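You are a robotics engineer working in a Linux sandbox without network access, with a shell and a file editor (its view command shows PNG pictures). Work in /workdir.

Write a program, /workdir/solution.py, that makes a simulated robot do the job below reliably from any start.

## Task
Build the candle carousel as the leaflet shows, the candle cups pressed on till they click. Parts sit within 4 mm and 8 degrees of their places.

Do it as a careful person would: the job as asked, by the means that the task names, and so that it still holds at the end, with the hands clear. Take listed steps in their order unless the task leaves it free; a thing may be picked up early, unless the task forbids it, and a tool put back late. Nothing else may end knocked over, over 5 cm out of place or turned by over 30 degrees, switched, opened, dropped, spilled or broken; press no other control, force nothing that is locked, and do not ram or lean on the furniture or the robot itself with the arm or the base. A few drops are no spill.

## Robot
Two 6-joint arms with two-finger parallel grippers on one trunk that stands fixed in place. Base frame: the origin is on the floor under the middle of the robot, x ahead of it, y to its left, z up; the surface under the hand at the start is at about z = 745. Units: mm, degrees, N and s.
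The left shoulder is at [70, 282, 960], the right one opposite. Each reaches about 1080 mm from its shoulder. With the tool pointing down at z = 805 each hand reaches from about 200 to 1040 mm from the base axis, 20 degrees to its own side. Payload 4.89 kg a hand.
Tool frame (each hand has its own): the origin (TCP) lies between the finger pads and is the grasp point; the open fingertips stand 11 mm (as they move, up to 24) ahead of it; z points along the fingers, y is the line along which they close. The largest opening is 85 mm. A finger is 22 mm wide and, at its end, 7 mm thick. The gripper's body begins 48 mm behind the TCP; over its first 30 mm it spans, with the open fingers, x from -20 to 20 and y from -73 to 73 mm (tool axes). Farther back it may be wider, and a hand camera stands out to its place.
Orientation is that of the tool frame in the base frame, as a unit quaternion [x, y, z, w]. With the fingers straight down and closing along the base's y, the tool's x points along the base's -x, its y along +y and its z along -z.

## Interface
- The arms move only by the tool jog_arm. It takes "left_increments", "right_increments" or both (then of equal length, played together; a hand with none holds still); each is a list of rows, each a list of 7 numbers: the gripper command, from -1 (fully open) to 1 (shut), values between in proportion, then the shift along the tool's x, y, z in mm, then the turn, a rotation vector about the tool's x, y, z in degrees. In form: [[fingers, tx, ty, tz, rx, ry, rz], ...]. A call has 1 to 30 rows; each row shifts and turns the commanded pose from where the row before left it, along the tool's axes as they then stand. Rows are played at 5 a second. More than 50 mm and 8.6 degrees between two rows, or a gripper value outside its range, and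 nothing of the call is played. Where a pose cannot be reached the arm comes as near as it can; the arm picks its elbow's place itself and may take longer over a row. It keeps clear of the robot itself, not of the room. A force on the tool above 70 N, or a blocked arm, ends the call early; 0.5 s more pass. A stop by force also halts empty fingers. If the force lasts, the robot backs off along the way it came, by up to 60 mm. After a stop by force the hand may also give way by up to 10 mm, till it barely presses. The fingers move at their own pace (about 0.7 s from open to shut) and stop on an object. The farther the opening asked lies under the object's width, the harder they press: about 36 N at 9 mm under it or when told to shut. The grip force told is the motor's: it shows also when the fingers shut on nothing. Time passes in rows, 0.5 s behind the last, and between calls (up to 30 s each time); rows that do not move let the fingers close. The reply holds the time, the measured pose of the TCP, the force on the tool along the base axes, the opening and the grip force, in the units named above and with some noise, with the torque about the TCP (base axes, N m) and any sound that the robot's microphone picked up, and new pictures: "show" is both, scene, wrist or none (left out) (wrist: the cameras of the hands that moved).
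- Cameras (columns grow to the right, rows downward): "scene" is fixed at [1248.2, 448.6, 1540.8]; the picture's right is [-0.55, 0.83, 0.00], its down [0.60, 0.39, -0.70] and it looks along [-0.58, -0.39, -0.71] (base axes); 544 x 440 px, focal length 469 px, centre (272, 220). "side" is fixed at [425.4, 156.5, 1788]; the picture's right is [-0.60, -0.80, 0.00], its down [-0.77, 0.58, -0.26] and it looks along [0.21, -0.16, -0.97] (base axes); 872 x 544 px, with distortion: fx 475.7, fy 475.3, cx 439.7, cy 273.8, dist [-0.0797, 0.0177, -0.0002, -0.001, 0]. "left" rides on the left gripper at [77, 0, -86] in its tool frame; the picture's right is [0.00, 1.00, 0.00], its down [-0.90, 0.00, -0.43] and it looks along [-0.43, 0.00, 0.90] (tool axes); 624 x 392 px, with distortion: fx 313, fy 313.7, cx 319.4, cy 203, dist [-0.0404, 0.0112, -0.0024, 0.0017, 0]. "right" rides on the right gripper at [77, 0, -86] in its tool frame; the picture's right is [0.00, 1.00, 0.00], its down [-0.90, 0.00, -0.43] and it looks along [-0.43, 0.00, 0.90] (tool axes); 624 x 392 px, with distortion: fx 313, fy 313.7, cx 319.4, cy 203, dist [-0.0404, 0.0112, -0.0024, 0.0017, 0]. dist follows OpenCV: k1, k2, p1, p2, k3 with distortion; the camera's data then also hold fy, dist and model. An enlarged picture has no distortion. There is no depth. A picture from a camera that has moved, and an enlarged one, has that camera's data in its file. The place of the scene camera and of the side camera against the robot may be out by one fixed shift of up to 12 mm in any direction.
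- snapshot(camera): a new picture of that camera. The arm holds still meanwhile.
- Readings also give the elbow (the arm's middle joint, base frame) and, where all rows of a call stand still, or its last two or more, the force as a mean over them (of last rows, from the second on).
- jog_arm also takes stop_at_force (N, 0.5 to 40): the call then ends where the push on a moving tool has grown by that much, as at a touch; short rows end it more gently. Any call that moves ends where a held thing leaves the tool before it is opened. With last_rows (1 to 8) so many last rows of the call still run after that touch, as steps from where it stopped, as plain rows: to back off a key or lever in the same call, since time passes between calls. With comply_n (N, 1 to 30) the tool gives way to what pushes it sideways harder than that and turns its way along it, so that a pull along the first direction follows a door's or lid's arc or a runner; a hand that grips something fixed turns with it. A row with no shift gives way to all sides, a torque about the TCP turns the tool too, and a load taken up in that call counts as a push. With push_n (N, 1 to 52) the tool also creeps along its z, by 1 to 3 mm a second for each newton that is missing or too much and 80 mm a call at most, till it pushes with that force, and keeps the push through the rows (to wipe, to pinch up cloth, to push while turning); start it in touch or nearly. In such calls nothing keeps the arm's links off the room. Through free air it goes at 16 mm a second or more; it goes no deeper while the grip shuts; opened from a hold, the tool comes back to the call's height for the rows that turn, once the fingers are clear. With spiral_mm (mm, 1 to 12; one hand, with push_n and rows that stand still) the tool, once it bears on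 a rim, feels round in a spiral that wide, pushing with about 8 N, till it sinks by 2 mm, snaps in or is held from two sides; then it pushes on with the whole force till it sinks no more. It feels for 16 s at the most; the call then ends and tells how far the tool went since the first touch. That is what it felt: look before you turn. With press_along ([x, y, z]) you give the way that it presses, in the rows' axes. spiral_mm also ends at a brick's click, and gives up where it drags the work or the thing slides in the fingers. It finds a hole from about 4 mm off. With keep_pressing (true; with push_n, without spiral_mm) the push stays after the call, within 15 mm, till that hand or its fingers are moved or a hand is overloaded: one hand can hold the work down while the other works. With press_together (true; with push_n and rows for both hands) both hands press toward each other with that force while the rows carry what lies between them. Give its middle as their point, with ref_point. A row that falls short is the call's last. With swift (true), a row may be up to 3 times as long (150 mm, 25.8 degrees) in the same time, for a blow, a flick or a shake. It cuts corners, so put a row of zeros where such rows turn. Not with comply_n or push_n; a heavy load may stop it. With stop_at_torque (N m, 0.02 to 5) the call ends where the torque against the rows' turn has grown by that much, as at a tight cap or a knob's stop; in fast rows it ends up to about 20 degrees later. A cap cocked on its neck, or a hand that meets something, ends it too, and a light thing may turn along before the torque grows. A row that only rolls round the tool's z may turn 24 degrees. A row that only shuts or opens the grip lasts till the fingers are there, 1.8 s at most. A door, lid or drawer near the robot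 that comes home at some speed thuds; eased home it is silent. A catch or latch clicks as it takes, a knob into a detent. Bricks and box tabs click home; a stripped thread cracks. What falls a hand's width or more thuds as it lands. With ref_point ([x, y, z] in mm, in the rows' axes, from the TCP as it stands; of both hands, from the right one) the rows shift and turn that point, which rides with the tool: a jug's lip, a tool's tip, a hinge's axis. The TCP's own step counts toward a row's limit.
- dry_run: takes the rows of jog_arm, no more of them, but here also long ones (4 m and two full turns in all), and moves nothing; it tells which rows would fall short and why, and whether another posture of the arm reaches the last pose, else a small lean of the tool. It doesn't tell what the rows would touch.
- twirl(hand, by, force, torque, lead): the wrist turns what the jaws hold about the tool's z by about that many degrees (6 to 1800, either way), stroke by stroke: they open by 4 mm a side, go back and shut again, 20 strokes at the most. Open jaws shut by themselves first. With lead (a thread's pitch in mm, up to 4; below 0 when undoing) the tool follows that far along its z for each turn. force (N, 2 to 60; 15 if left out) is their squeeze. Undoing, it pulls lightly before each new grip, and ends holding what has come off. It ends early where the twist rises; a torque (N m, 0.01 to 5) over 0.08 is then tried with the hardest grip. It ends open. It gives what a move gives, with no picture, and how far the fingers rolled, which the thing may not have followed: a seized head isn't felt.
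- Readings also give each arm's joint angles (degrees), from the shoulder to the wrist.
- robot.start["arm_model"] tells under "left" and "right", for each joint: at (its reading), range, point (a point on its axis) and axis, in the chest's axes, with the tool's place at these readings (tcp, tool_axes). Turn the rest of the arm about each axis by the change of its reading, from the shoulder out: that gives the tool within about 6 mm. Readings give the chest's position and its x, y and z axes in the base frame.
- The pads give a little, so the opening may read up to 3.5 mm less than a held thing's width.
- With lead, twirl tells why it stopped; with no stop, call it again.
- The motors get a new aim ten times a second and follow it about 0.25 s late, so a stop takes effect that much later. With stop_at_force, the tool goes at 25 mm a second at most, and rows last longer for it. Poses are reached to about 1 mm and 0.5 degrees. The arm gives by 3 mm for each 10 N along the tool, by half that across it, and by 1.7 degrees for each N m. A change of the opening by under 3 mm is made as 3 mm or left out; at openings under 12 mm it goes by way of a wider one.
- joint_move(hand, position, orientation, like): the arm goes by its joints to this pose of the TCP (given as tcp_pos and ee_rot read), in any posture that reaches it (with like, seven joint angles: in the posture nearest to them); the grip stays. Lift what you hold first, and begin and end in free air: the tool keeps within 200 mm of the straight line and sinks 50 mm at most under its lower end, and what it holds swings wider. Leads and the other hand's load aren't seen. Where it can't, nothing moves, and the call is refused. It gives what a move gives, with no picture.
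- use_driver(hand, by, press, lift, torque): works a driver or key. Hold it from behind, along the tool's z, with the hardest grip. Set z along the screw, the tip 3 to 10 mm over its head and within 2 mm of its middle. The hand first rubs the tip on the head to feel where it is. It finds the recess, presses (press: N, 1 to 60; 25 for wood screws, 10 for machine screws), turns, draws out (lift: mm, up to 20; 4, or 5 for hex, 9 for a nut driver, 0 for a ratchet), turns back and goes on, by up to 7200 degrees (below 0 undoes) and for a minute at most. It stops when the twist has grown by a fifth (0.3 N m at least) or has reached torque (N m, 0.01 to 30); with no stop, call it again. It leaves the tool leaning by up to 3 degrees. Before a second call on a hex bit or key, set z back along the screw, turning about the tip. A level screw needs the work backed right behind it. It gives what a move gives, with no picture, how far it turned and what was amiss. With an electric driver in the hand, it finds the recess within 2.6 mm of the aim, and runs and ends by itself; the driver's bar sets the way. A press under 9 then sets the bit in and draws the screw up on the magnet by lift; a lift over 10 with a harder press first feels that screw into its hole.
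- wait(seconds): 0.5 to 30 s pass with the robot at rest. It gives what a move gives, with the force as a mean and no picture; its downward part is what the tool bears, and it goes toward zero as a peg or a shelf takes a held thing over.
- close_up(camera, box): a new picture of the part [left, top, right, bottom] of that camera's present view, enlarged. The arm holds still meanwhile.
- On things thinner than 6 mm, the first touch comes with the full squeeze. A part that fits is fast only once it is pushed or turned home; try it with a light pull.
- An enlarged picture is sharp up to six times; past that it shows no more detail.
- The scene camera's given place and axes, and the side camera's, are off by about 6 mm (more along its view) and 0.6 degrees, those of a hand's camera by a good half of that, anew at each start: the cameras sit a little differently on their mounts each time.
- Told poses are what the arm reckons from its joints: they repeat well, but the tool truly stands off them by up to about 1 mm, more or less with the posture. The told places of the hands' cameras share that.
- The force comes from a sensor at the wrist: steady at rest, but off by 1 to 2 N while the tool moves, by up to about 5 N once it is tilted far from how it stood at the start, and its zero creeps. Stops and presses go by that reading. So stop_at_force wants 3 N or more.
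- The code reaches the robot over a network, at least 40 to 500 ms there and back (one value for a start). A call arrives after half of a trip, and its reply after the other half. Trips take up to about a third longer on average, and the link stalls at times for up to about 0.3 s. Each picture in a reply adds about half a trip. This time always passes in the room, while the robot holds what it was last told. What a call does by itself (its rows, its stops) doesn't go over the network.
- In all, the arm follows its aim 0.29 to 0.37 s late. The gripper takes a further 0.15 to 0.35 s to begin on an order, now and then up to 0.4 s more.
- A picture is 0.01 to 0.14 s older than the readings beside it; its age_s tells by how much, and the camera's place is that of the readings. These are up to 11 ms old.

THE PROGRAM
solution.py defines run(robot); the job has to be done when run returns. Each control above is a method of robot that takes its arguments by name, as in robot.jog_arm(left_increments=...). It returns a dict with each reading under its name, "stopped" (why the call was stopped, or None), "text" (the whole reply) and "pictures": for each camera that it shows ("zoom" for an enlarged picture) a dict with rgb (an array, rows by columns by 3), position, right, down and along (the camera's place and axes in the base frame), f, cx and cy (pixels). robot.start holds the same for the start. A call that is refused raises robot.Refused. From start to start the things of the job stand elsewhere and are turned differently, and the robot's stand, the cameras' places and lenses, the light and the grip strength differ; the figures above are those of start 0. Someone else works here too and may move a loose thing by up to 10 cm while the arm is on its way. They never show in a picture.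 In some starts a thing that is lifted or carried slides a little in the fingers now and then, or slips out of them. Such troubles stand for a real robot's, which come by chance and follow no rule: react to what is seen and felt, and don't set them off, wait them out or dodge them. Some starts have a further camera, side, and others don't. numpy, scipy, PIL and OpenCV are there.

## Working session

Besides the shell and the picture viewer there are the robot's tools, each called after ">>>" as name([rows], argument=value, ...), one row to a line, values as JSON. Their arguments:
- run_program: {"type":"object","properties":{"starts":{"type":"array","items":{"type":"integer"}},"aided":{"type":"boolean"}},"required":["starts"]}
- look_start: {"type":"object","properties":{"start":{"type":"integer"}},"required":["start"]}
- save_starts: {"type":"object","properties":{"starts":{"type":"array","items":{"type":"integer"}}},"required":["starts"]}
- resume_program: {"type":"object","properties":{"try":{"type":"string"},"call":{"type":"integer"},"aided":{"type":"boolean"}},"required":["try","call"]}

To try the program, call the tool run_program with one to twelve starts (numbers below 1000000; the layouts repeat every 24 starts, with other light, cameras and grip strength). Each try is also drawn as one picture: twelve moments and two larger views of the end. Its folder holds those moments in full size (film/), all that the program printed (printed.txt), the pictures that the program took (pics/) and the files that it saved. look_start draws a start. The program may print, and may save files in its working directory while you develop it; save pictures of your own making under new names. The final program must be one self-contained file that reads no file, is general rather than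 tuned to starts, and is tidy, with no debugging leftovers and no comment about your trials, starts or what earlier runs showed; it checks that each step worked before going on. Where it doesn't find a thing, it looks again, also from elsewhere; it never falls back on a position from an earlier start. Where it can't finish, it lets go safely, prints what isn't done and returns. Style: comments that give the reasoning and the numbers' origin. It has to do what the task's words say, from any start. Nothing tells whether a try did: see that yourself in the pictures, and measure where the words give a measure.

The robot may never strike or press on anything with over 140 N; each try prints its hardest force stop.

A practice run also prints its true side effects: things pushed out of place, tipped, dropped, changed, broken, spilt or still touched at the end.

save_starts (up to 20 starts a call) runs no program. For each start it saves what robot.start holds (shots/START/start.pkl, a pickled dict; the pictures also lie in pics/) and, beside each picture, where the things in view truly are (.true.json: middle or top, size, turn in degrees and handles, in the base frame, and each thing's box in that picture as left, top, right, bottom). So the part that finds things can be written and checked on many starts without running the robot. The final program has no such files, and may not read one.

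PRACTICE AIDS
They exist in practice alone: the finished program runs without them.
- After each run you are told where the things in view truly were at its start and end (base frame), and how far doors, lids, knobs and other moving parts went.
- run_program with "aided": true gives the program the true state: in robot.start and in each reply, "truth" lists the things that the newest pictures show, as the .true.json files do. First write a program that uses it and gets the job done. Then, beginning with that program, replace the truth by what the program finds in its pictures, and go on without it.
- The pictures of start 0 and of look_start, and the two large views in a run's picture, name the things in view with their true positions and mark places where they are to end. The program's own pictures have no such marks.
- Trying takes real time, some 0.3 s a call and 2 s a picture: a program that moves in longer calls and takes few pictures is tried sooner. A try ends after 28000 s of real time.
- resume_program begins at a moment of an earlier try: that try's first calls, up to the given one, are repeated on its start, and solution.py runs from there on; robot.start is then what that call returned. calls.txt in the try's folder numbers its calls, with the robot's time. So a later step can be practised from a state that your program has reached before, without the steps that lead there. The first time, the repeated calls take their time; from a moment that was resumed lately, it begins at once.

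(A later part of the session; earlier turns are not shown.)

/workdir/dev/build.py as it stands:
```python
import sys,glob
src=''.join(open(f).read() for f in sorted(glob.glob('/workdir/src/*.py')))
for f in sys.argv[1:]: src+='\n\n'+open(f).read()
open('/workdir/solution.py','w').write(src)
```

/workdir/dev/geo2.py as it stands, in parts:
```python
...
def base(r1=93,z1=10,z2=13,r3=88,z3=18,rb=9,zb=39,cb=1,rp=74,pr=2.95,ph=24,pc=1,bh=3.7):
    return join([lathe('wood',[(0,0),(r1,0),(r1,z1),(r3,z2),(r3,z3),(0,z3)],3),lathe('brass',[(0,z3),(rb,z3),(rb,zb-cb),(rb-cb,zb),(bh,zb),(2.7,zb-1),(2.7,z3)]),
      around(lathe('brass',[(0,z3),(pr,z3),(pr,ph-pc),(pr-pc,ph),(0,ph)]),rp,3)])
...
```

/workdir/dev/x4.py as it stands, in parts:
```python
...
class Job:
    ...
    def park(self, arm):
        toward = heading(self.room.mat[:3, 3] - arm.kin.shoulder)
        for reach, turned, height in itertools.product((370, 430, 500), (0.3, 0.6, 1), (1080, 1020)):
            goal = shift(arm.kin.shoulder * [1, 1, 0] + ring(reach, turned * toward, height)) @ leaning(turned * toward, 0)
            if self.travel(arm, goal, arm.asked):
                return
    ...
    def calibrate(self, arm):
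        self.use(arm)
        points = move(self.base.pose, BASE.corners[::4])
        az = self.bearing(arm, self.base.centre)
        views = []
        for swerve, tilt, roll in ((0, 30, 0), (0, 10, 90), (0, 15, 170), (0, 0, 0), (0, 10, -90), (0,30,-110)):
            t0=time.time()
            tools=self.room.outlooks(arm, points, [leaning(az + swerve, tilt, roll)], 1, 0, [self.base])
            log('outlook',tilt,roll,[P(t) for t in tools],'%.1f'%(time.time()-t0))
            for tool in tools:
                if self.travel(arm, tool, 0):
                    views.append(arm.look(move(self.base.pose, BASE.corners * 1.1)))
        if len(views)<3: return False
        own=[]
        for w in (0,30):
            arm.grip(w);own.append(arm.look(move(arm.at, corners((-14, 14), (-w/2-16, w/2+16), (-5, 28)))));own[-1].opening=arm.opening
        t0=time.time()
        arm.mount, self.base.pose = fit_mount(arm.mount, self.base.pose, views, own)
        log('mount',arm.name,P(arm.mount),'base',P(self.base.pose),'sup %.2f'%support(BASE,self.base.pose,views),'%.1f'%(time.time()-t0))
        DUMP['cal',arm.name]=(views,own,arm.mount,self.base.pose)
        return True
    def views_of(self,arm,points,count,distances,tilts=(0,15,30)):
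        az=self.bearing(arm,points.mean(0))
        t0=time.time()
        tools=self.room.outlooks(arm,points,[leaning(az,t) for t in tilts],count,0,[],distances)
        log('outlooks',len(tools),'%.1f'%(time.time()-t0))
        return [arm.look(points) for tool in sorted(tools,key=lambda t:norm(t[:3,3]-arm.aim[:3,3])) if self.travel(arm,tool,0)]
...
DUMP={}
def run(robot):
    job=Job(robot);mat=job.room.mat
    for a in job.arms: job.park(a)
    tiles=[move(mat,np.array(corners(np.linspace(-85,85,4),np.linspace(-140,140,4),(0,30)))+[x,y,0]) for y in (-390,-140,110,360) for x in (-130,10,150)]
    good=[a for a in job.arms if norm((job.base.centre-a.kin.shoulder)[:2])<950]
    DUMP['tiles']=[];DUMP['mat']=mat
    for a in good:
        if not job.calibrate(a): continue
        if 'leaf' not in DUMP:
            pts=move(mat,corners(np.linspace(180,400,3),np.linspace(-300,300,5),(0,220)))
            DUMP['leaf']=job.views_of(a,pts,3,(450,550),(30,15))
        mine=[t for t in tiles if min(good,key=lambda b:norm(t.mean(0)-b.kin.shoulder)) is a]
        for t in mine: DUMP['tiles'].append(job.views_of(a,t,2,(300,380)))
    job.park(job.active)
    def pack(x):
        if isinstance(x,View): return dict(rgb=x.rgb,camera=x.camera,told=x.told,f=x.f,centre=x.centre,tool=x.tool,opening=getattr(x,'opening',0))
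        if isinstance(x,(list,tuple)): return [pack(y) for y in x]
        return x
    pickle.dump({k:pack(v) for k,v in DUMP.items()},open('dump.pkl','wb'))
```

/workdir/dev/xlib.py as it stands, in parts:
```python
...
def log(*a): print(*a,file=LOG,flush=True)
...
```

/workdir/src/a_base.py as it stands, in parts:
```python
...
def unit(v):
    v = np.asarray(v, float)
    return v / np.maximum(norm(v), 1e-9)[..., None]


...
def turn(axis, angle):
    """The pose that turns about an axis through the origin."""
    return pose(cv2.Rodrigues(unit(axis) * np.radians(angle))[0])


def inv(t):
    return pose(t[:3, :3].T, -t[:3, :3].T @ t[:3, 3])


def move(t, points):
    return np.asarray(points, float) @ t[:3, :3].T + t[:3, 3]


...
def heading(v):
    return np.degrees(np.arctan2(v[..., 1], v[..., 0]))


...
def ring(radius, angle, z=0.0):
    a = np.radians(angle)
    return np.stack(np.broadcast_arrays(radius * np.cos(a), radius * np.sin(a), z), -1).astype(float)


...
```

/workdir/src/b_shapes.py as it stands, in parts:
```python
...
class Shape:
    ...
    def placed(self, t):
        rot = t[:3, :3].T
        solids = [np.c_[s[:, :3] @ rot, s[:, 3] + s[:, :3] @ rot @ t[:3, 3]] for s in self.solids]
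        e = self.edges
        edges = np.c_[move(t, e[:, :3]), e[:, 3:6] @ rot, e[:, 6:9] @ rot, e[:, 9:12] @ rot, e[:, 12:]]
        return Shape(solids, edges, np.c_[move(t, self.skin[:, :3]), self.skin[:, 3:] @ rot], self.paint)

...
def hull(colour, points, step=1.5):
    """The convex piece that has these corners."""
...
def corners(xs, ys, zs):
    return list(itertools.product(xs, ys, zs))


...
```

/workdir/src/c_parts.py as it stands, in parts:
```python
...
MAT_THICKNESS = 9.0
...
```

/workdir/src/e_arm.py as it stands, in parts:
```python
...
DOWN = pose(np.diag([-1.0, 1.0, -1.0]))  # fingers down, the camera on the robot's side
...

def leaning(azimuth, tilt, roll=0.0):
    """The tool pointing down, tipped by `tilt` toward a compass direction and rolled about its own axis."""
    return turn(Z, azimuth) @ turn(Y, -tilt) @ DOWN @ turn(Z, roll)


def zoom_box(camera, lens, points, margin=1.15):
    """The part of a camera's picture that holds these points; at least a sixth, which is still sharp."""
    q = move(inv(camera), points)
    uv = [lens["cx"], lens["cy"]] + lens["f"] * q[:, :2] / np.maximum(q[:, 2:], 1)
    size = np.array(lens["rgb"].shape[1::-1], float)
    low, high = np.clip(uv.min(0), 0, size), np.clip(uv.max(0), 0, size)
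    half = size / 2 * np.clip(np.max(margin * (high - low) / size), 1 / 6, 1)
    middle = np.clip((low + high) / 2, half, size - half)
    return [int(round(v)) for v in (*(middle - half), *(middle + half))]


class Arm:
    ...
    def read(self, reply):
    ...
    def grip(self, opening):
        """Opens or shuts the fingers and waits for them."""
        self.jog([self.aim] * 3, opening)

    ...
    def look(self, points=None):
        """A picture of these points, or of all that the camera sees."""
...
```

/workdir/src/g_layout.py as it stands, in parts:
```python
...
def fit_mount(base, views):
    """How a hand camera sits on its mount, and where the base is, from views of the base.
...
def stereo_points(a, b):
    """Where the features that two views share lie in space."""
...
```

View /workdir/tmp/a.png

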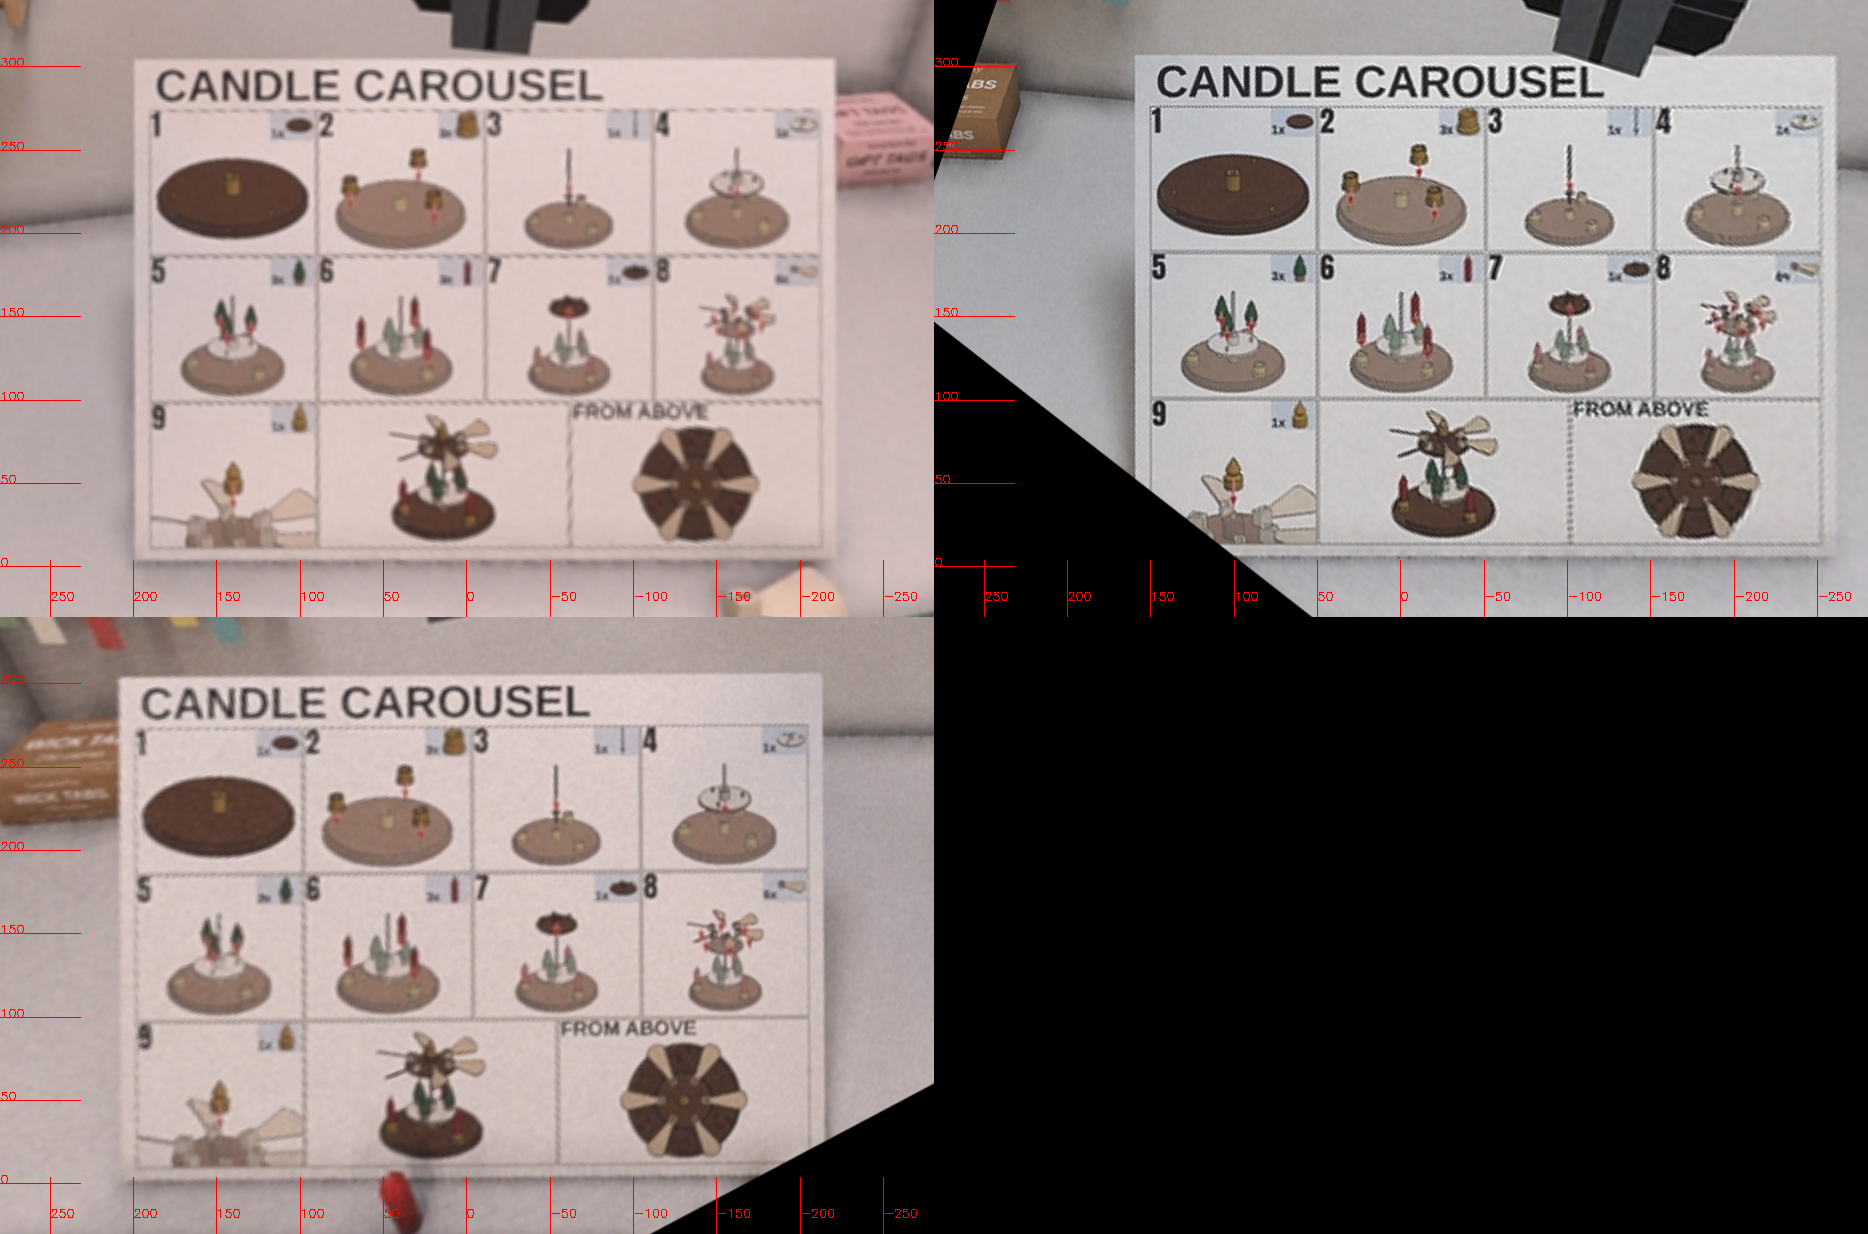

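```bash
cd /workdir && python3 - <<'E'
p='src/e_arm.py';s=open(p).read()
i=s.index('def leaning');j=s.index('def zoom_box')
s=s[:i]+'''def leaning(azimuth, tilt, yaw):
    """The tool pointing down, turned by `yaw` and then tipped by `tilt` toward a compass direction."""
    return turn(ring(1, azimuth - 90), tilt) @ turn(Z, yaw) @ DOWN


'''+s[j:]
open(p,'w').write(s)
p='src/g_layout.py';s=open(p).read()
s+='''

def find_leaflet(views, mat):
    """The room that the leaflet and its easel take up, or None. Its print gives points on its plane."""
    points = move(inv(mat), np.vstack([np.zeros((0, 3))] + [stereo_points(*two) for two in itertools.combinations(views, 2)]))
    points = points[np.all((points > [140, -450, 15]) & (points < [550, 450, 300]), 1)]
    if len(points) < 60:
        return None
    a, b, c = points[np.random.default_rng(0).integers(len(points), size=(3, 200))]
    normals = unit(np.cross(b - a, c - a))
    flat = (np.abs(normals @ points.T - np.sum(normals * a, 1, keepdims=True)) < 3) & (np.abs(normals[:, 2:] - 0.5) < 0.3)
    points = points[flat[flat.sum(1).argmax()]]
    if len(points) < 50:
        return None
    middle = points.mean(0)
    normal = np.linalg.svd(points - middle, full_matrices=False)[2][2]
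    side = unit(np.cross(Z, normal))
    up = np.cross(normal, side) * np.sign(np.cross(normal, side)[2])
    foot = middle - up * (middle[2] + MAT_THICKNESS) / up[2]
    # The sheet is 420 mm wide and reaches 305 mm up the slope; the print ends 10 mm short of its sides.
    first, last = np.percentile((points - foot) @ side, [0.5, 99.5])
    ends = (min(last + 10 - 420, first - 10), max(first - 10 + 420, last + 10))
    section = [0 * Z, 305 * up, 200 * unit(up * [1, 1, 0])]
    return hull("white", [foot + end * side + p for end in ends for p in section], 50).placed(mat)
'''
open(p,'w').write(s)
p='dev/x4.py';s=open(p).read()
s=s.replace("leaning(turned * toward, 0)","leaning(0, 0, turned * toward)").replace("leaning(az + swerve, tilt, roll)","leaning(az, tilt, az - roll)")
s=s.replace("[leaning(az,t) for t in tilts]","[leaning(az,t,heading(self.room.mat[:3,0])) for t in tilts]")
s=s.replace('''        for w in (0,30):
            arm.grip(w);own.append(arm.look(move(arm.at, corners((-14, 14), (-w/2-16, w/2+16), (-5, 28)))));own[-1].opening=arm.opening
''','').replace("fit_mount(arm.mount, self.base.pose, views, own)","fit_mount(self.base.pose, views)")
s=s.replace("(450,550),(30,15))\n","(450,550),(30,15))\n            lf=find_leaflet(DUMP['leaf'],mat);log('leaflet',lf and move(inv(mat),lf.corners)[:,1].min());job.room.leaflet=lf or job.room.leaflet\n")
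open(p,'w').write(s)
E
cd dev && python3 fake.py 4 xlib.py x4.py | grep -E "^rows|no route|outlooks [01]|\[\] " | head -5; cd .. && python3 dev/build.py dev/xlib.py dev/x4.py; python3 tab.py 14 15 18 21 10 17 | awk '/==/{print $1,$2,$3} !/==/{ if ($0 !~ / 0\.0 \{/) print}' | grep -v -E " (2[5-9]|1|2)\.0 \{" | cut -c1-110
```

```text
rows 386 5.292342662811279
no route left [ 423.26  350.32 1080.  ] [ 17.05 179.19   0.  ]
no route left [ 423.26  350.32 1020.  ] [ 17.05 179.19   0.  ]
no route left [ 403.58  283.04 1080.  ] [ 33.95 176.77   0.  ]
no route left [ 403.58  283.04 1020.  ] [ 33.95 176.77   0.  ]
== start 14
   chime candle [647.0, 27.0, 782.0] [14.0, 14.0, 56.0] -112.0 0 {}
   chime candle [667.0, -44.0, 782.0] [14.0, 14.0, 56.0] 61.0 0 {}
   chime candle [671.0, -88.0, 782.0] [14.0, 14.0, 56.0] 45.0 0 {}
   fan hub [670.0, -419.0, 770.0] [92.0, 92.0, 32.0] -79.0 0 {}
   fan vane [658.0, -237.0, 760.0] [73.0, 30.0, 17.0] 91.0 27 {}
   fan vane [799.0, -391.0, 760.0] [73.0, 30.0, 17.0] 126.0 27 {}
   fan vane [812.0, 144.0, 762.0] [73.0, 30.0, 17.0] 50.0 50 {}
   fan vane [827.0, -238.0, 766.0] [73.0, 30.0, 17.0] -26.0 21 {}
   fan vane [864.0, 210.0, 771.0] [73.0, 30.0, 17.0] 0.0 2 {}
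   fan vane [865.0, 295.0, 760.0] [73.0, 30.0, 17.0] 117.0 26 {}
   finial [975.0, -287.0, 754.0] [18.0, 18.0, 32.0] -97.0 88 {}
   fir tree [708.0, -279.0, 778.0] [22.0, 22.0, 49.0] -36.0 0 {}
   fir tree [939.0, -349.0, 778.0] [22.0, 22.0, 49.0] -123.0 0 {}
   fir tree [971.0, -63.0, 756.0] [22.0, 22.0, 49.0] -87.0 90 {}
   spindle [766.0, -144.0, 824.0] [16.0, 16.0, 140.0] -90.0 1 {}
   turntable [648.0, 304.0, 766.0] [94.0, 94.0, 24.0] -75.0 0 {}
== start 15
   chime candle [683.0, 125.0, 782.0] [14.0, 14.0, 56.0] -138.0 0 {}
   chime candle [686.0, 162.0, 782.0] [14.0, 14.0, 56.0] -87.0 0 {}
   chime candle [915.0, 334.0, 782.0] [14.0, 14.0, 56.0] 162.0 0 {}
   fan hub [743.0, -354.0, 770.0] [92.0, 92.0, 32.0] -10.0 0 {}
   fan vane [636.0, -239.0, 758.0] [73.0, 30.0, 17.0] -106.0 16 {}
   fan vane [756.0, 200.0, 765.0] [73.0, 30.0, 17.0] 17.0 90 {}
   fan vane [825.0, 366.0, 760.0] [73.0, 30.0, 17.0] -86.0 27 {}
   fan vane [857.0, -415.0, 759.0] [73.0, 30.0, 17.0] -98.0 32 {}
   fan vane [861.0, -315.0, 762.0] [73.0, 30.0, 17.0] 108.0 6 {}
   fan vane [864.0, 280.0, 771.0] [73.0, 30.0, 17.0] 0.0 2 {}
   finial [792.0, -190.0, 770.0] [18.0, 18.0, 32.0] -67.0 0 {}
   fir tree [660.0, -144.0, 778.0] [22.0, 22.0, 49.0] -41.0 0 {}
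   fir tree [938.0, -216.0, 778.0] [22.0, 22.0, 49.0] 179.0 0 {}
   fir tree [999.0, -260.0, 755.0] [22.0, 22.0, 49.0] -83.0 103 {}
   spindle [766.0, -144.0, 824.0] [16.0, 16.0, 140.0] -90.0 1 {}
   turntable [686.0, 390.0, 766.0] [94.0, 94.0, 24.0] 48.0 0 {}
== start 18
   chime candle [633.0, 377.0, 773.0] [14.0, 14.0, 56.0] 6.0 0 {}
   chime candle [783.0, 215.0, 782.0] [14.0, 14.0, 56.0] 71.0 0 {}
   chime candle [936.0, 180.0, 782.0] [14.0, 14.0, 56.0] -88.0 0 {}
   fan hub [754.0, -433.0, 770.0] [92.0, 92.0, 32.0] 76.0 12 {}
   fan vane [633.0, -302.0, 753.0] [73.0, 30.0, 17.0] -83.0 1 {}
   fan vane [848.0, -175.0, 762.0] [73.0, 30.0, 17.0] 20.0 7 {}
   fan vane [865.0, 263.0, 765.0] [73.0, 30.0, 17.0] 130.0 19 {}
   fan vane [873.0, 141.0, 760.0] [73.0, 30.0, 17.0] 55.0 27 {}
   fan vane [957.0, 255.0, 756.0] [73.0, 30.0, 17.0] -116.0 90 {}
   fan vane [970.0, -296.0, 756.0] [73.0, 30.0, 17.0] -89.0 90 {}
   finial [735.0, -185.0, 770.0] [18.0, 18.0, 32.0] 175.0 0 {}
   fir tree [631.0, 70.0, 769.0] [22.0, 22.0, 49.0] 33.0 0 {}
   fir tree [697.0, -344.0, 778.0] [22.0, 22.0, 49.0] 24.0 0 {}
   fir tree [904.0, -380.0, 778.0] [22.0, 22.0, 49.0] 73.0 0 {}
   spindle [766.0, -144.0, 824.0] [16.0, 16.0, 140.0] -90.0 1 {}
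   turntable [683.0, 149.0, 766.0] [94.0, 94.0, 24.0] -176.0 0 {}
== start 21
   chime candle [656.0, 55.0, 782.0] [14.0, 14.0, 56.0] 30.0 0 {}
   chime candle [662.0, -34.0, 782.0] [14.0, 14.0, 56.0] -159.0 0 {}
   chime candle [974.0, 86.0, 752.0] [14.0, 14.0, 56.0] 90.0 90 {}
   fan hub [726.0, -378.0, 770.0] [92.0, 92.0, 32.0] -90.0 0 {}
   fan vane [746.0, 264.0, 764.0] [73.0, 30.0, 17.0] -58.0 67 {}
   fan vane [750.0, -291.0, 760.0] [73.0, 30.0, 17.0] -2.0 27 {}
   fan vane [774.0, 165.0, 765.0] [73.0, 30.0, 17.0] -116.0 32 {}
   fan vane [819.0, -277.0, 762.0] [73.0, 30.0, 17.0] -98.0 7 {}
   fan vane [881.0, 378.0, 760.0] [73.0, 30.0, 17.0] 11.0 27 {}
   fan vane [882.0, -371.0, 760.0] [73.0, 30.0, 17.0] 20.0 27 {}
   finial [912.0, -202.0, 770.0] [18.0, 18.0, 32.0] 42.0 0 {}
   fir tree [644.0, -166.0, 778.0] [22.0, 22.0, 49.0] -29.0 0 {}
   fir tree [751.0, -237.0, 778.0] [22.0, 22.0, 49.0] -124.0 0 {}
   fir tree [881.0, -138.0, 778.0] [22.0, 22.0, 49.0] -104.0 0 {}
   spindle [766.0, -144.0, 824.0] [16.0, 16.0, 140.0] -90.0 1 {}
   turntable [702.0, 383.0, 766.0] [94.0, 94.0, 24.0] 41.0 0 {}
== start 10
   chime candle [607.0, 323.0, 752.0] [14.0, 14.0, 56.0] -90.0 90 {}
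   chime candle [631.0, 256.0, 773.0] [14.0, 14.0, 56.0] -17.0 0 {}
   chime candle [701.0, 241.0, 782.0] [14.0, 14.0, 56.0] 15.0 0 {}
   fan hub [689.0, -371.0, 770.0] [92.0, 92.0, 32.0] 5.0 0 {}
   fan vane [625.0, 162.0, 751.0] [73.0, 30.0, 17.0] 95.0 26 {}
   fan vane [805.0, 193.0, 760.0] [73.0, 30.0, 17.0] 89.0 27 {}
   fan vane [864.0, -160.0, 771.0] [73.0, 30.0, 17.0] 0.0 2 {}
   fan vane [887.0, 215.0, 760.0] [73.0, 30.0, 17.0] -139.0 27 {}
   fan vane [915.0, -360.0, 760.0] [73.0, 30.0, 17.0] -174.0 27 {}
   fan vane [935.0, -273.0, 761.0] [73.0, 30.0, 17.0] 97.0 2 {}
   finial [807.0, -347.0, 770.0] [18.0, 18.0, 32.0] 131.0 0 {}
   fir tree [649.0, -222.0, 778.0] [22.0, 22.0, 49.0] -36.0 0 {}
   fir tree [674.0, -38.0, 778.0] [22.0, 22.0, 49.0] 20.0 0 {}
   fir tree [849.0, -344.0, 778.0] [22.0, 22.0, 49.0] 35.0 0 {}
   spindle [766.0, -144.0, 824.0] [16.0, 16.0, 140.0] -90.0 1 {}
   turntable [761.0, 314.0, 766.0] [94.0, 94.0, 24.0] 5.0 0 {}
== start 17
   chime candle [738.0, 258.0, 782.0] [14.0, 14.0, 56.0] 28.0 0 {}
   chime candle [827.0, 243.0, 782.0] [14.0, 14.0, 56.0] -168.0 0 {}
   chime candle [836.0, 342.0, 782.0] [14.0, 14.0, 56.0] 92.0 0 {}
   fan hub [743.0, -421.0, 770.0] [92.0, 92.0, 32.0] -30.0 0 {}
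   fan vane [628.0, 129.0, 756.0] [73.0, 30.0, 17.0] 72.0 90 {}
   fan vane [694.0, 231.0, 760.0] [73.0, 30.0, 17.0] -74.0 26 {}
   fan vane [795.0, -256.0, 760.0] [73.0, 30.0, 17.0] 8.0 27 {}
   fan vane [884.0, -277.0, 760.0] [73.0, 30.0, 17.0] -64.0 26 {}
   fan vane [890.0, -385.0, 760.0] [73.0, 30.0, 17.0] 31.0 27 {}
   fan vane [905.0, 336.0, 760.0] [73.0, 30.0, 17.0] 157.0 28 {}
   finial [761.0, -324.0, 770.0] [18.0, 18.0, 32.0] -133.0 0 {}
   fir tree [646.0, -249.0, 778.0] [22.0, 22.0, 49.0] 52.0 0 {}
   fir tree [657.0, -420.0, 778.0] [22.0, 22.0, 49.0] 2.0 0 {}
   fir tree [937.0, 52.0, 778.0] [22.0, 22.0, 49.0] 118.0 0 {}
   spindle [766.0, -144.0, 824.0] [16.0, 16.0, 140.0] -90.0 1 {}
   turntable [715.0, 330.0, 766.0] [94.0, 94.0, 24.0] -90.0 0 {}
```

>>> run_program(starts=[110,111,114,117,106,113])

```text
start 110: the program ran to its end; ended at 124 s after 83 calls; force stops 0; side effects: none; picture: runs/013_start110/film.png
truly, at the start (base frame, mm): chime candle middle [647.0, 27.0, 782.0], turned -112.0 degrees; chime candle middle [671.0, -88.0, 782.0], turned 45.0 degrees; chime candle middle [667.0, -44.0, 782.0], turned 61.0 degrees; spindle middle [766.0, -144.0, 824.0], turned -90.0 degrees; turntable middle [648.0, 304.0, 766.0], turned -75.0 degrees; fir tree middle [971.0, -63.0, 756.0], turned -87.0 degrees; fir tree middle [939.0, -349.0, 778.0], turned -123.0 degrees; fir tree middle [708.0, -279.0, 778.0], turned -36.0 degrees; fan hub middle [670.0, -419.0, 770.0], turned -79.0 degrees; fan vane middle [812.0, 144.0, 762.0], turned 50.0 degrees; fan vane middle [864.0, 210.0, 771.0], turned 0.0 degrees; fan vane middle [865.0, 295.0, 760.0], turned 117.0 degrees; fan vane middle [827.0, -238.0, 766.0], turned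 -26.0 degrees; fan vane middle [658.0, -237.0, 760.0], turned 91.0 degrees; fan vane middle [799.0, -391.0, 760.0], turned 126.0 degrees; finial middle [975.0, -287.0, 754.0], turned -97.0 degrees
truly, at the end (base frame, mm): chime candle middle [647.0, 27.0, 782.0], turned -112.0 degrees; chime candle middle [671.0, -88.0, 782.0], turned 45.0 degrees; chime candle middle [667.0, -44.0, 782.0], turned 61.0 degrees; spindle middle [766.0, -144.0, 824.0], turned -90.0 degrees; turntable middle [648.0, 304.0, 766.0], turned -75.0 degrees; fir tree middle [971.0, -63.0, 756.0], turned -87.0 degrees; fir tree middle [939.0, -349.0, 778.0], turned -123.0 degrees; fir tree middle [708.0, -279.0, 778.0], turned -36.0 degrees; fan hub middle [670.0, -419.0, 770.0], turned -79.0 degrees; fan vane middle [812.0, 144.0, 762.0], turned 50.0 degrees; fan vane middle [864.0, 210.0, 771.0], turned 0.0 degrees; fan vane middle [865.0, 295.0, 760.0], turned 117.0 degrees; fan vane middle [827.0, -238.0, 766.0], turned -26.0 degrees; fan vane middle [658.0, -237.0, 760.0], turned 91.0 degrees; fan vane middle [799.0, -391.0, 760.0], turned 126.0 degrees; finial middle [975.0, -287.0, 754.0], turned -97.0 degrees

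start 111: the program ran to its end; ended at 118 s after 83 calls; force stops 0; side effects: none; picture: runs/013_start111/film.png
truly, at the start (base frame, mm): chime candle middle [686.0, 162.0, 782.0], turned -87.0 degrees; chime candle middle [683.0, 125.0, 782.0], turned -138.0 degrees; chime candle middle [915.0, 334.0, 782.0], turned 162.0 degrees; spindle middle [766.0, -144.0, 824.0], turned -90.0 degrees; turntable middle [686.0, 390.0, 766.0], turned 48.0 degrees; fir tree middle [660.0, -144.0, 778.0], turned -41.0 degrees; fir tree middle [938.0, -216.0, 778.0], turned 179.0 degrees; fir tree middle [999.0, -260.0, 755.0], turned -83.0 degrees; fan hub middle [743.0, -354.0, 770.0], turned -10.0 degrees; fan vane middle [756.0, 200.0, 765.0], turned 17.0 degrees; fan vane middle [825.0, 366.0, 760.0], turned -86.0 degrees; fan vane middle [864.0, 280.0, 771.0], turned 0.0 degrees; fan vane middle [857.0, -415.0, 759.0], turned -98.0 degrees; fan vane middle [636.0, -239.0, 758.0], turned -106.0 degrees; fan vane middle [861.0, -315.0, 762.0], turned 108.0 degrees; finial middle [792.0, -190.0, 770.0], turned -67.0 degrees
truly, at the end (base frame, mm): chime candle middle [686.0, 162.0, 782.0], turned -87.0 degrees; chime candle middle [683.0, 125.0, 782.0], turned -138.0 degrees; chime candle middle [915.0, 334.0, 782.0], turned 162.0 degrees; spindle middle [766.0, -144.0, 824.0], turned -90.0 degrees; turntable middle [686.0, 390.0, 766.0], turned 48.0 degrees; fir tree middle [660.0, -144.0, 778.0], turned -41.0 degrees; fir tree middle [938.0, -216.0, 778.0], turned 179.0 degrees; fir tree middle [999.0, -260.0, 755.0], turned -83.0 degrees; fan hub middle [743.0, -354.0, 770.0], turned -10.0 degrees; fan vane middle [756.0, 200.0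, 765.0], turned 17.0 degrees; fan vane middle [825.0, 366.0, 760.0], turned -86.0 degrees; fan vane middle [864.0, 280.0, 771.0], turned 0.0 degrees; fan vane middle [857.0, -415.0, 759.0], turned -98.0 degrees; fan vane middle [636.0, -239.0, 758.0], turned -106.0 degrees; fan vane middle [861.0, -315.0, 762.0], turned 108.0 degrees; finial middle [792.0, -190.0, 770.0], turned -67.0 degrees

start 114: the program ran to its end; ended at 144 s after 82 calls; force stops 0; side effects: none; picture: runs/013_start114/film.png
truly, at the start (base frame, mm): chime candle middle [936.0, 180.0, 782.0], turned -88.0 degrees; chime candle middle [783.0, 215.0, 782.0], turned 71.0 degrees; chime candle middle [633.0, 377.0, 773.0], turned 6.0 degrees; spindle middle [766.0, -144.0, 824.0], turned -90.0 degrees; turntable middle [683.0, 149.0, 766.0], turned -176.0 degrees; fir tree middle [631.0, 70.0, 769.0], turned 33.0 degrees; fir tree middle [697.0, -344.0, 778.0], turned 24.0 degrees; fir tree middle [904.0, -380.0, 778.0], turned 73.0 degrees; fan hub middle [754.0, -433.0, 770.0], turned 76.0 degrees; fan vane middle [873.0, 141.0, 760.0], turned 55.0 degrees; fan vane middle [865.0, 263.0, 765.0], turned 130.0 degrees; fan vane middle [957.0, 255.0, 756.0], turned -116.0 degrees; fan vane middle [848.0, -175.0, 762.0], turned 20.0 degrees; fan vane middle [633.0, -302.0, 753.0], turned -83.0 degrees; fan vane middle [970.0, -296.0, 756.0], turned -89.0 degrees; finial middle [735.0, -185.0, 770.0], turned 175.0 degrees
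truly, at the end (base frame, mm): chime candle middle [936.0, 180.0, 782.0], turned -88.0 degrees; chime candle middle [783.0, 215.0, 782.0], turned 71.0 degrees; chime candle middle [633.0, 377.0, 773.0], turned 6.0 degrees; spindle middle [766.0, -144.0, 824.0], turned -90.0 degrees; turntable middle [683.0, 149.0, 766.0], turned -176.0 degrees; fir tree middle [631.0, 70.0, 769.0], turned 33.0 degrees; fir tree middle [697.0, -344.0, 778.0], turned 24.0 degrees; fir tree middle [904.0, -380.0, 778.0], turned 73.0 degrees; fan hub middle [754.0, -433.0, 770.0], turned 76.0 degrees; fan vane middle [873.0, 141.0, 760.0], turned 55.0 degrees; fan vane middle [865.0, 263.0, 765.0], turned 130.0 degrees; fan vane middle [957.0, 255.0, 756.0], turned -116.0 degrees; fan vane middle [848.0, -175.0, 762.0], turned 20.0 degrees; fan vane middle [633.0, -302.0, 753.0], turned -83.0 degrees; fan vane middle [970.0, -296.0, 756.0], turned -89.0 degrees; finial middle [735.0, -185.0, 770.0], turned 175.0 degrees

start 117: the program ran to its end; ended at 125 s after 82 calls; force stops 0; side effects: none; picture: runs/013_start117/film.png
truly, at the start (base frame, mm): chime candle middle [662.0, -34.0, 782.0], turned -159.0 degrees; chime candle middle [974.0, 86.0, 752.0], turned 90.0 degrees; chime candle middle [656.0, 55.0, 782.0], turned 30.0 degrees; spindle middle [766.0, -144.0, 824.0], turned -90.0 degrees; turntable middle [702.0, 383.0, 766.0], turned 41.0 degrees; fir tree middle [881.0, -138.0, 778.0], turned -104.0 degrees; fir tree middle [644.0, -166.0, 778.0], turned -29.0 degrees; fir tree middle [751.0, -237.0, 778.0], turned -124.0 degrees; fan hub middle [726.0, -378.0, 770.0], turned -90.0 degrees; fan vane middle [774.0, 165.0, 765.0],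 turned -116.0 degrees; fan vane middle [881.0, 378.0, 760.0], turned 11.0 degrees; fan vane middle [746.0, 264.0, 764.0], turned -58.0 degrees; fan vane middle [750.0, -291.0, 760.0], turned -2.0 degrees; fan vane middle [882.0, -371.0, 760.0], turned 20.0 degrees; fan vane middle [819.0, -277.0, 762.0], turned -98.0 degrees; finial middle [912.0, -202.0, 770.0], turned 42.0 degrees
truly, at the end (base frame, mm): chime candle middle [662.0, -34.0, 782.0], turned -159.0 degrees; chime candle middle [974.0, 86.0, 752.0], turned 90.0 degrees; chime candle middle [656.0, 55.0, 782.0], turned 30.0 degrees; spindle middle [766.0, -144.0, 824.0], turned -90.0 degrees; turntable middle [702.0, 383.0, 766.0], turned 41.0 degrees; fir tree middle [881.0, -138.0, 778.0], turned -104.0 degrees; fir tree middle [644.0, -166.0, 778.0], turned -29.0 degrees; fir tree middle [751.0, -237.0, 778.0], turned -124.0 degrees; fan hub middle [726.0, -378.0, 770.0], turned -90.0 degrees; fan vane middle [774.0, 165.0, 765.0], turned -116.0 degrees; fan vane middle [881.0, 378.0, 760.0], turned 11.0 degrees; fan vane middle [746.0, 264.0, 764.0], turned -58.0 degrees; fan vane middle [750.0, -291.0, 760.0], turned -2.0 degrees; fan vane middle [882.0, -371.0, 760.0], turned 20.0 degrees; fan vane middle [819.0, -277.0, 762.0], turned -98.0 degrees; finial middle [912.0, -202.0, 770.0], turned 42.0 degrees

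start 106: the program ran to its end; ended at 132 s after 83 calls; force stops 0; side effects: none; picture: runs/013_start106/film.png
truly, at the start (base frame, mm): chime candle middle [701.0, 241.0, 782.0], turned 15.0 degrees; chime candle middle [631.0, 256.0, 773.0], turned -17.0 degrees; chime candle middle [607.0, 323.0, 752.0], turned -90.0 degrees; spindle middle [766.0, -144.0, 824.0], turned -90.0 degrees; turntable middle [761.0, 314.0, 766.0], turned 5.0 degrees; fir tree middle [674.0, -38.0, 778.0], turned 20.0 degrees; fir tree middle [849.0, -344.0, 778.0], turned 35.0 degrees; fir tree middle [649.0, -222.0, 778.0], turned -36.0 degrees; fan hub middle [689.0, -371.0, 770.0], turned 5.0 degrees; fan vane middle [805.0, 193.0, 760.0], turned 89.0 degrees; fan vane middle [625.0, 162.0, 751.0], turned 95.0 degrees; fan vane middle [887.0, 215.0, 760.0], turned -139.0 degrees; fan vane middle [864.0, -160.0, 771.0], turned 0.0 degrees; fan vane middle [915.0, -360.0, 760.0], turned -174.0 degrees; fan vane middle [935.0, -273.0, 761.0], turned 97.0 degrees; finial middle [807.0, -347.0, 770.0], turned 131.0 degrees
truly, at the end (base frame, mm): chime candle middle [701.0, 241.0, 782.0], turned 15.0 degrees; chime candle middle [631.0, 256.0, 773.0], turned -17.0 degrees; chime candle middle [607.0, 323.0, 752.0], turned -90.0 degrees; spindle middle [766.0, -144.0, 824.0], turned -90.0 degrees; turntable middle [761.0, 314.0, 766.0], turned 5.0 degrees; fir tree middle [674.0, -38.0, 778.0], turned 20.0 degrees; fir tree middle [849.0, -344.0, 778.0], turned 35.0 degrees; fir tree middle [649.0, -222.0, 778.0], turned -36.0 degrees; fan hub middle [689.0, -371.0, 770.0], turned 5.0 degrees; fan vane middle [805.0, 193.0, 760.0], turned 89.0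 degrees; fan vane middle [625.0, 162.0, 751.0], turned 95.0 degrees; fan vane middle [887.0, 215.0, 760.0], turned -139.0 degrees; fan vane middle [864.0, -160.0, 771.0], turned 0.0 degrees; fan vane middle [915.0, -360.0, 760.0], turned -174.0 degrees; fan vane middle [935.0, -273.0, 761.0], turned 97.0 degrees; finial middle [807.0, -347.0, 770.0], turned 131.0 degrees

start 113: the program ran to its end; ended at 138 s after 83 calls; force stops 0; side effects: none; picture: runs/013_start113/film.png
truly, at the start (base frame, mm): chime candle middle [738.0, 258.0, 782.0], turned 28.0 degrees; chime candle middle [836.0, 342.0, 782.0], turned 92.0 degrees; chime candle middle [827.0, 243.0, 782.0], turned -168.0 degrees; spindle middle [766.0, -144.0, 824.0], turned -90.0 degrees; turntable middle [715.0, 330.0, 766.0], turned -90.0 degrees; fir tree middle [937.0, 52.0, 778.0], turned 118.0 degrees; fir tree middle [646.0, -249.0, 778.0], turned 52.0 degrees; fir tree middle [657.0, -420.0, 778.0], turned 2.0 degrees; fan hub middle [743.0, -421.0, 770.0], turned -30.0 degrees; fan vane middle [628.0, 129.0, 756.0], turned 72.0 degrees; fan vane middle [905.0, 336.0, 760.0], turned 157.0 degrees; fan vane middle [694.0, 231.0, 760.0], turned -74.0 degrees; fan vane middle [884.0, -277.0, 760.0], turned -64.0 degrees; fan vane middle [795.0, -256.0, 760.0], turned 8.0 degrees; fan vane middle [890.0, -385.0, 760.0], turned 31.0 degrees; finial middle [761.0, -324.0, 770.0], turned -133.0 degrees
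truly, at the end (base frame, mm): chime candle middle [738.0, 258.0, 782.0], turned 28.0 degrees; chime candle middle [836.0, 342.0, 782.0], turned 92.0 degrees; chime candle middle [827.0, 243.0, 782.0], turned -168.0 degrees; spindle middle [766.0, -144.0, 824.0], turned -90.0 degrees; turntable middle [715.0, 330.0, 766.0], turned -90.0 degrees; fir tree middle [937.0, 52.0, 778.0], turned 118.0 degrees; fir tree middle [646.0, -249.0, 778.0], turned 52.0 degrees; fir tree middle [657.0, -420.0, 778.0], turned 2.0 degrees; fan hub middle [743.0, -421.0, 770.0], turned -30.0 degrees; fan vane middle [628.0, 129.0, 756.0], turned 72.0 degrees; fan vane middle [905.0, 336.0, 760.0], turned 157.0 degrees; fan vane middle [694.0, 231.0, 760.0], turned -74.0 degrees; fan vane middle [884.0, -277.0, 760.0], turned -64.0 degrees; fan vane middle [795.0, -256.0, 760.0], turned 8.0 degrees; fan vane middle [890.0, -385.0, 760.0], turned 31.0 degrees; finial middle [761.0, -324.0, 770.0], turned -133.0 degrees
```

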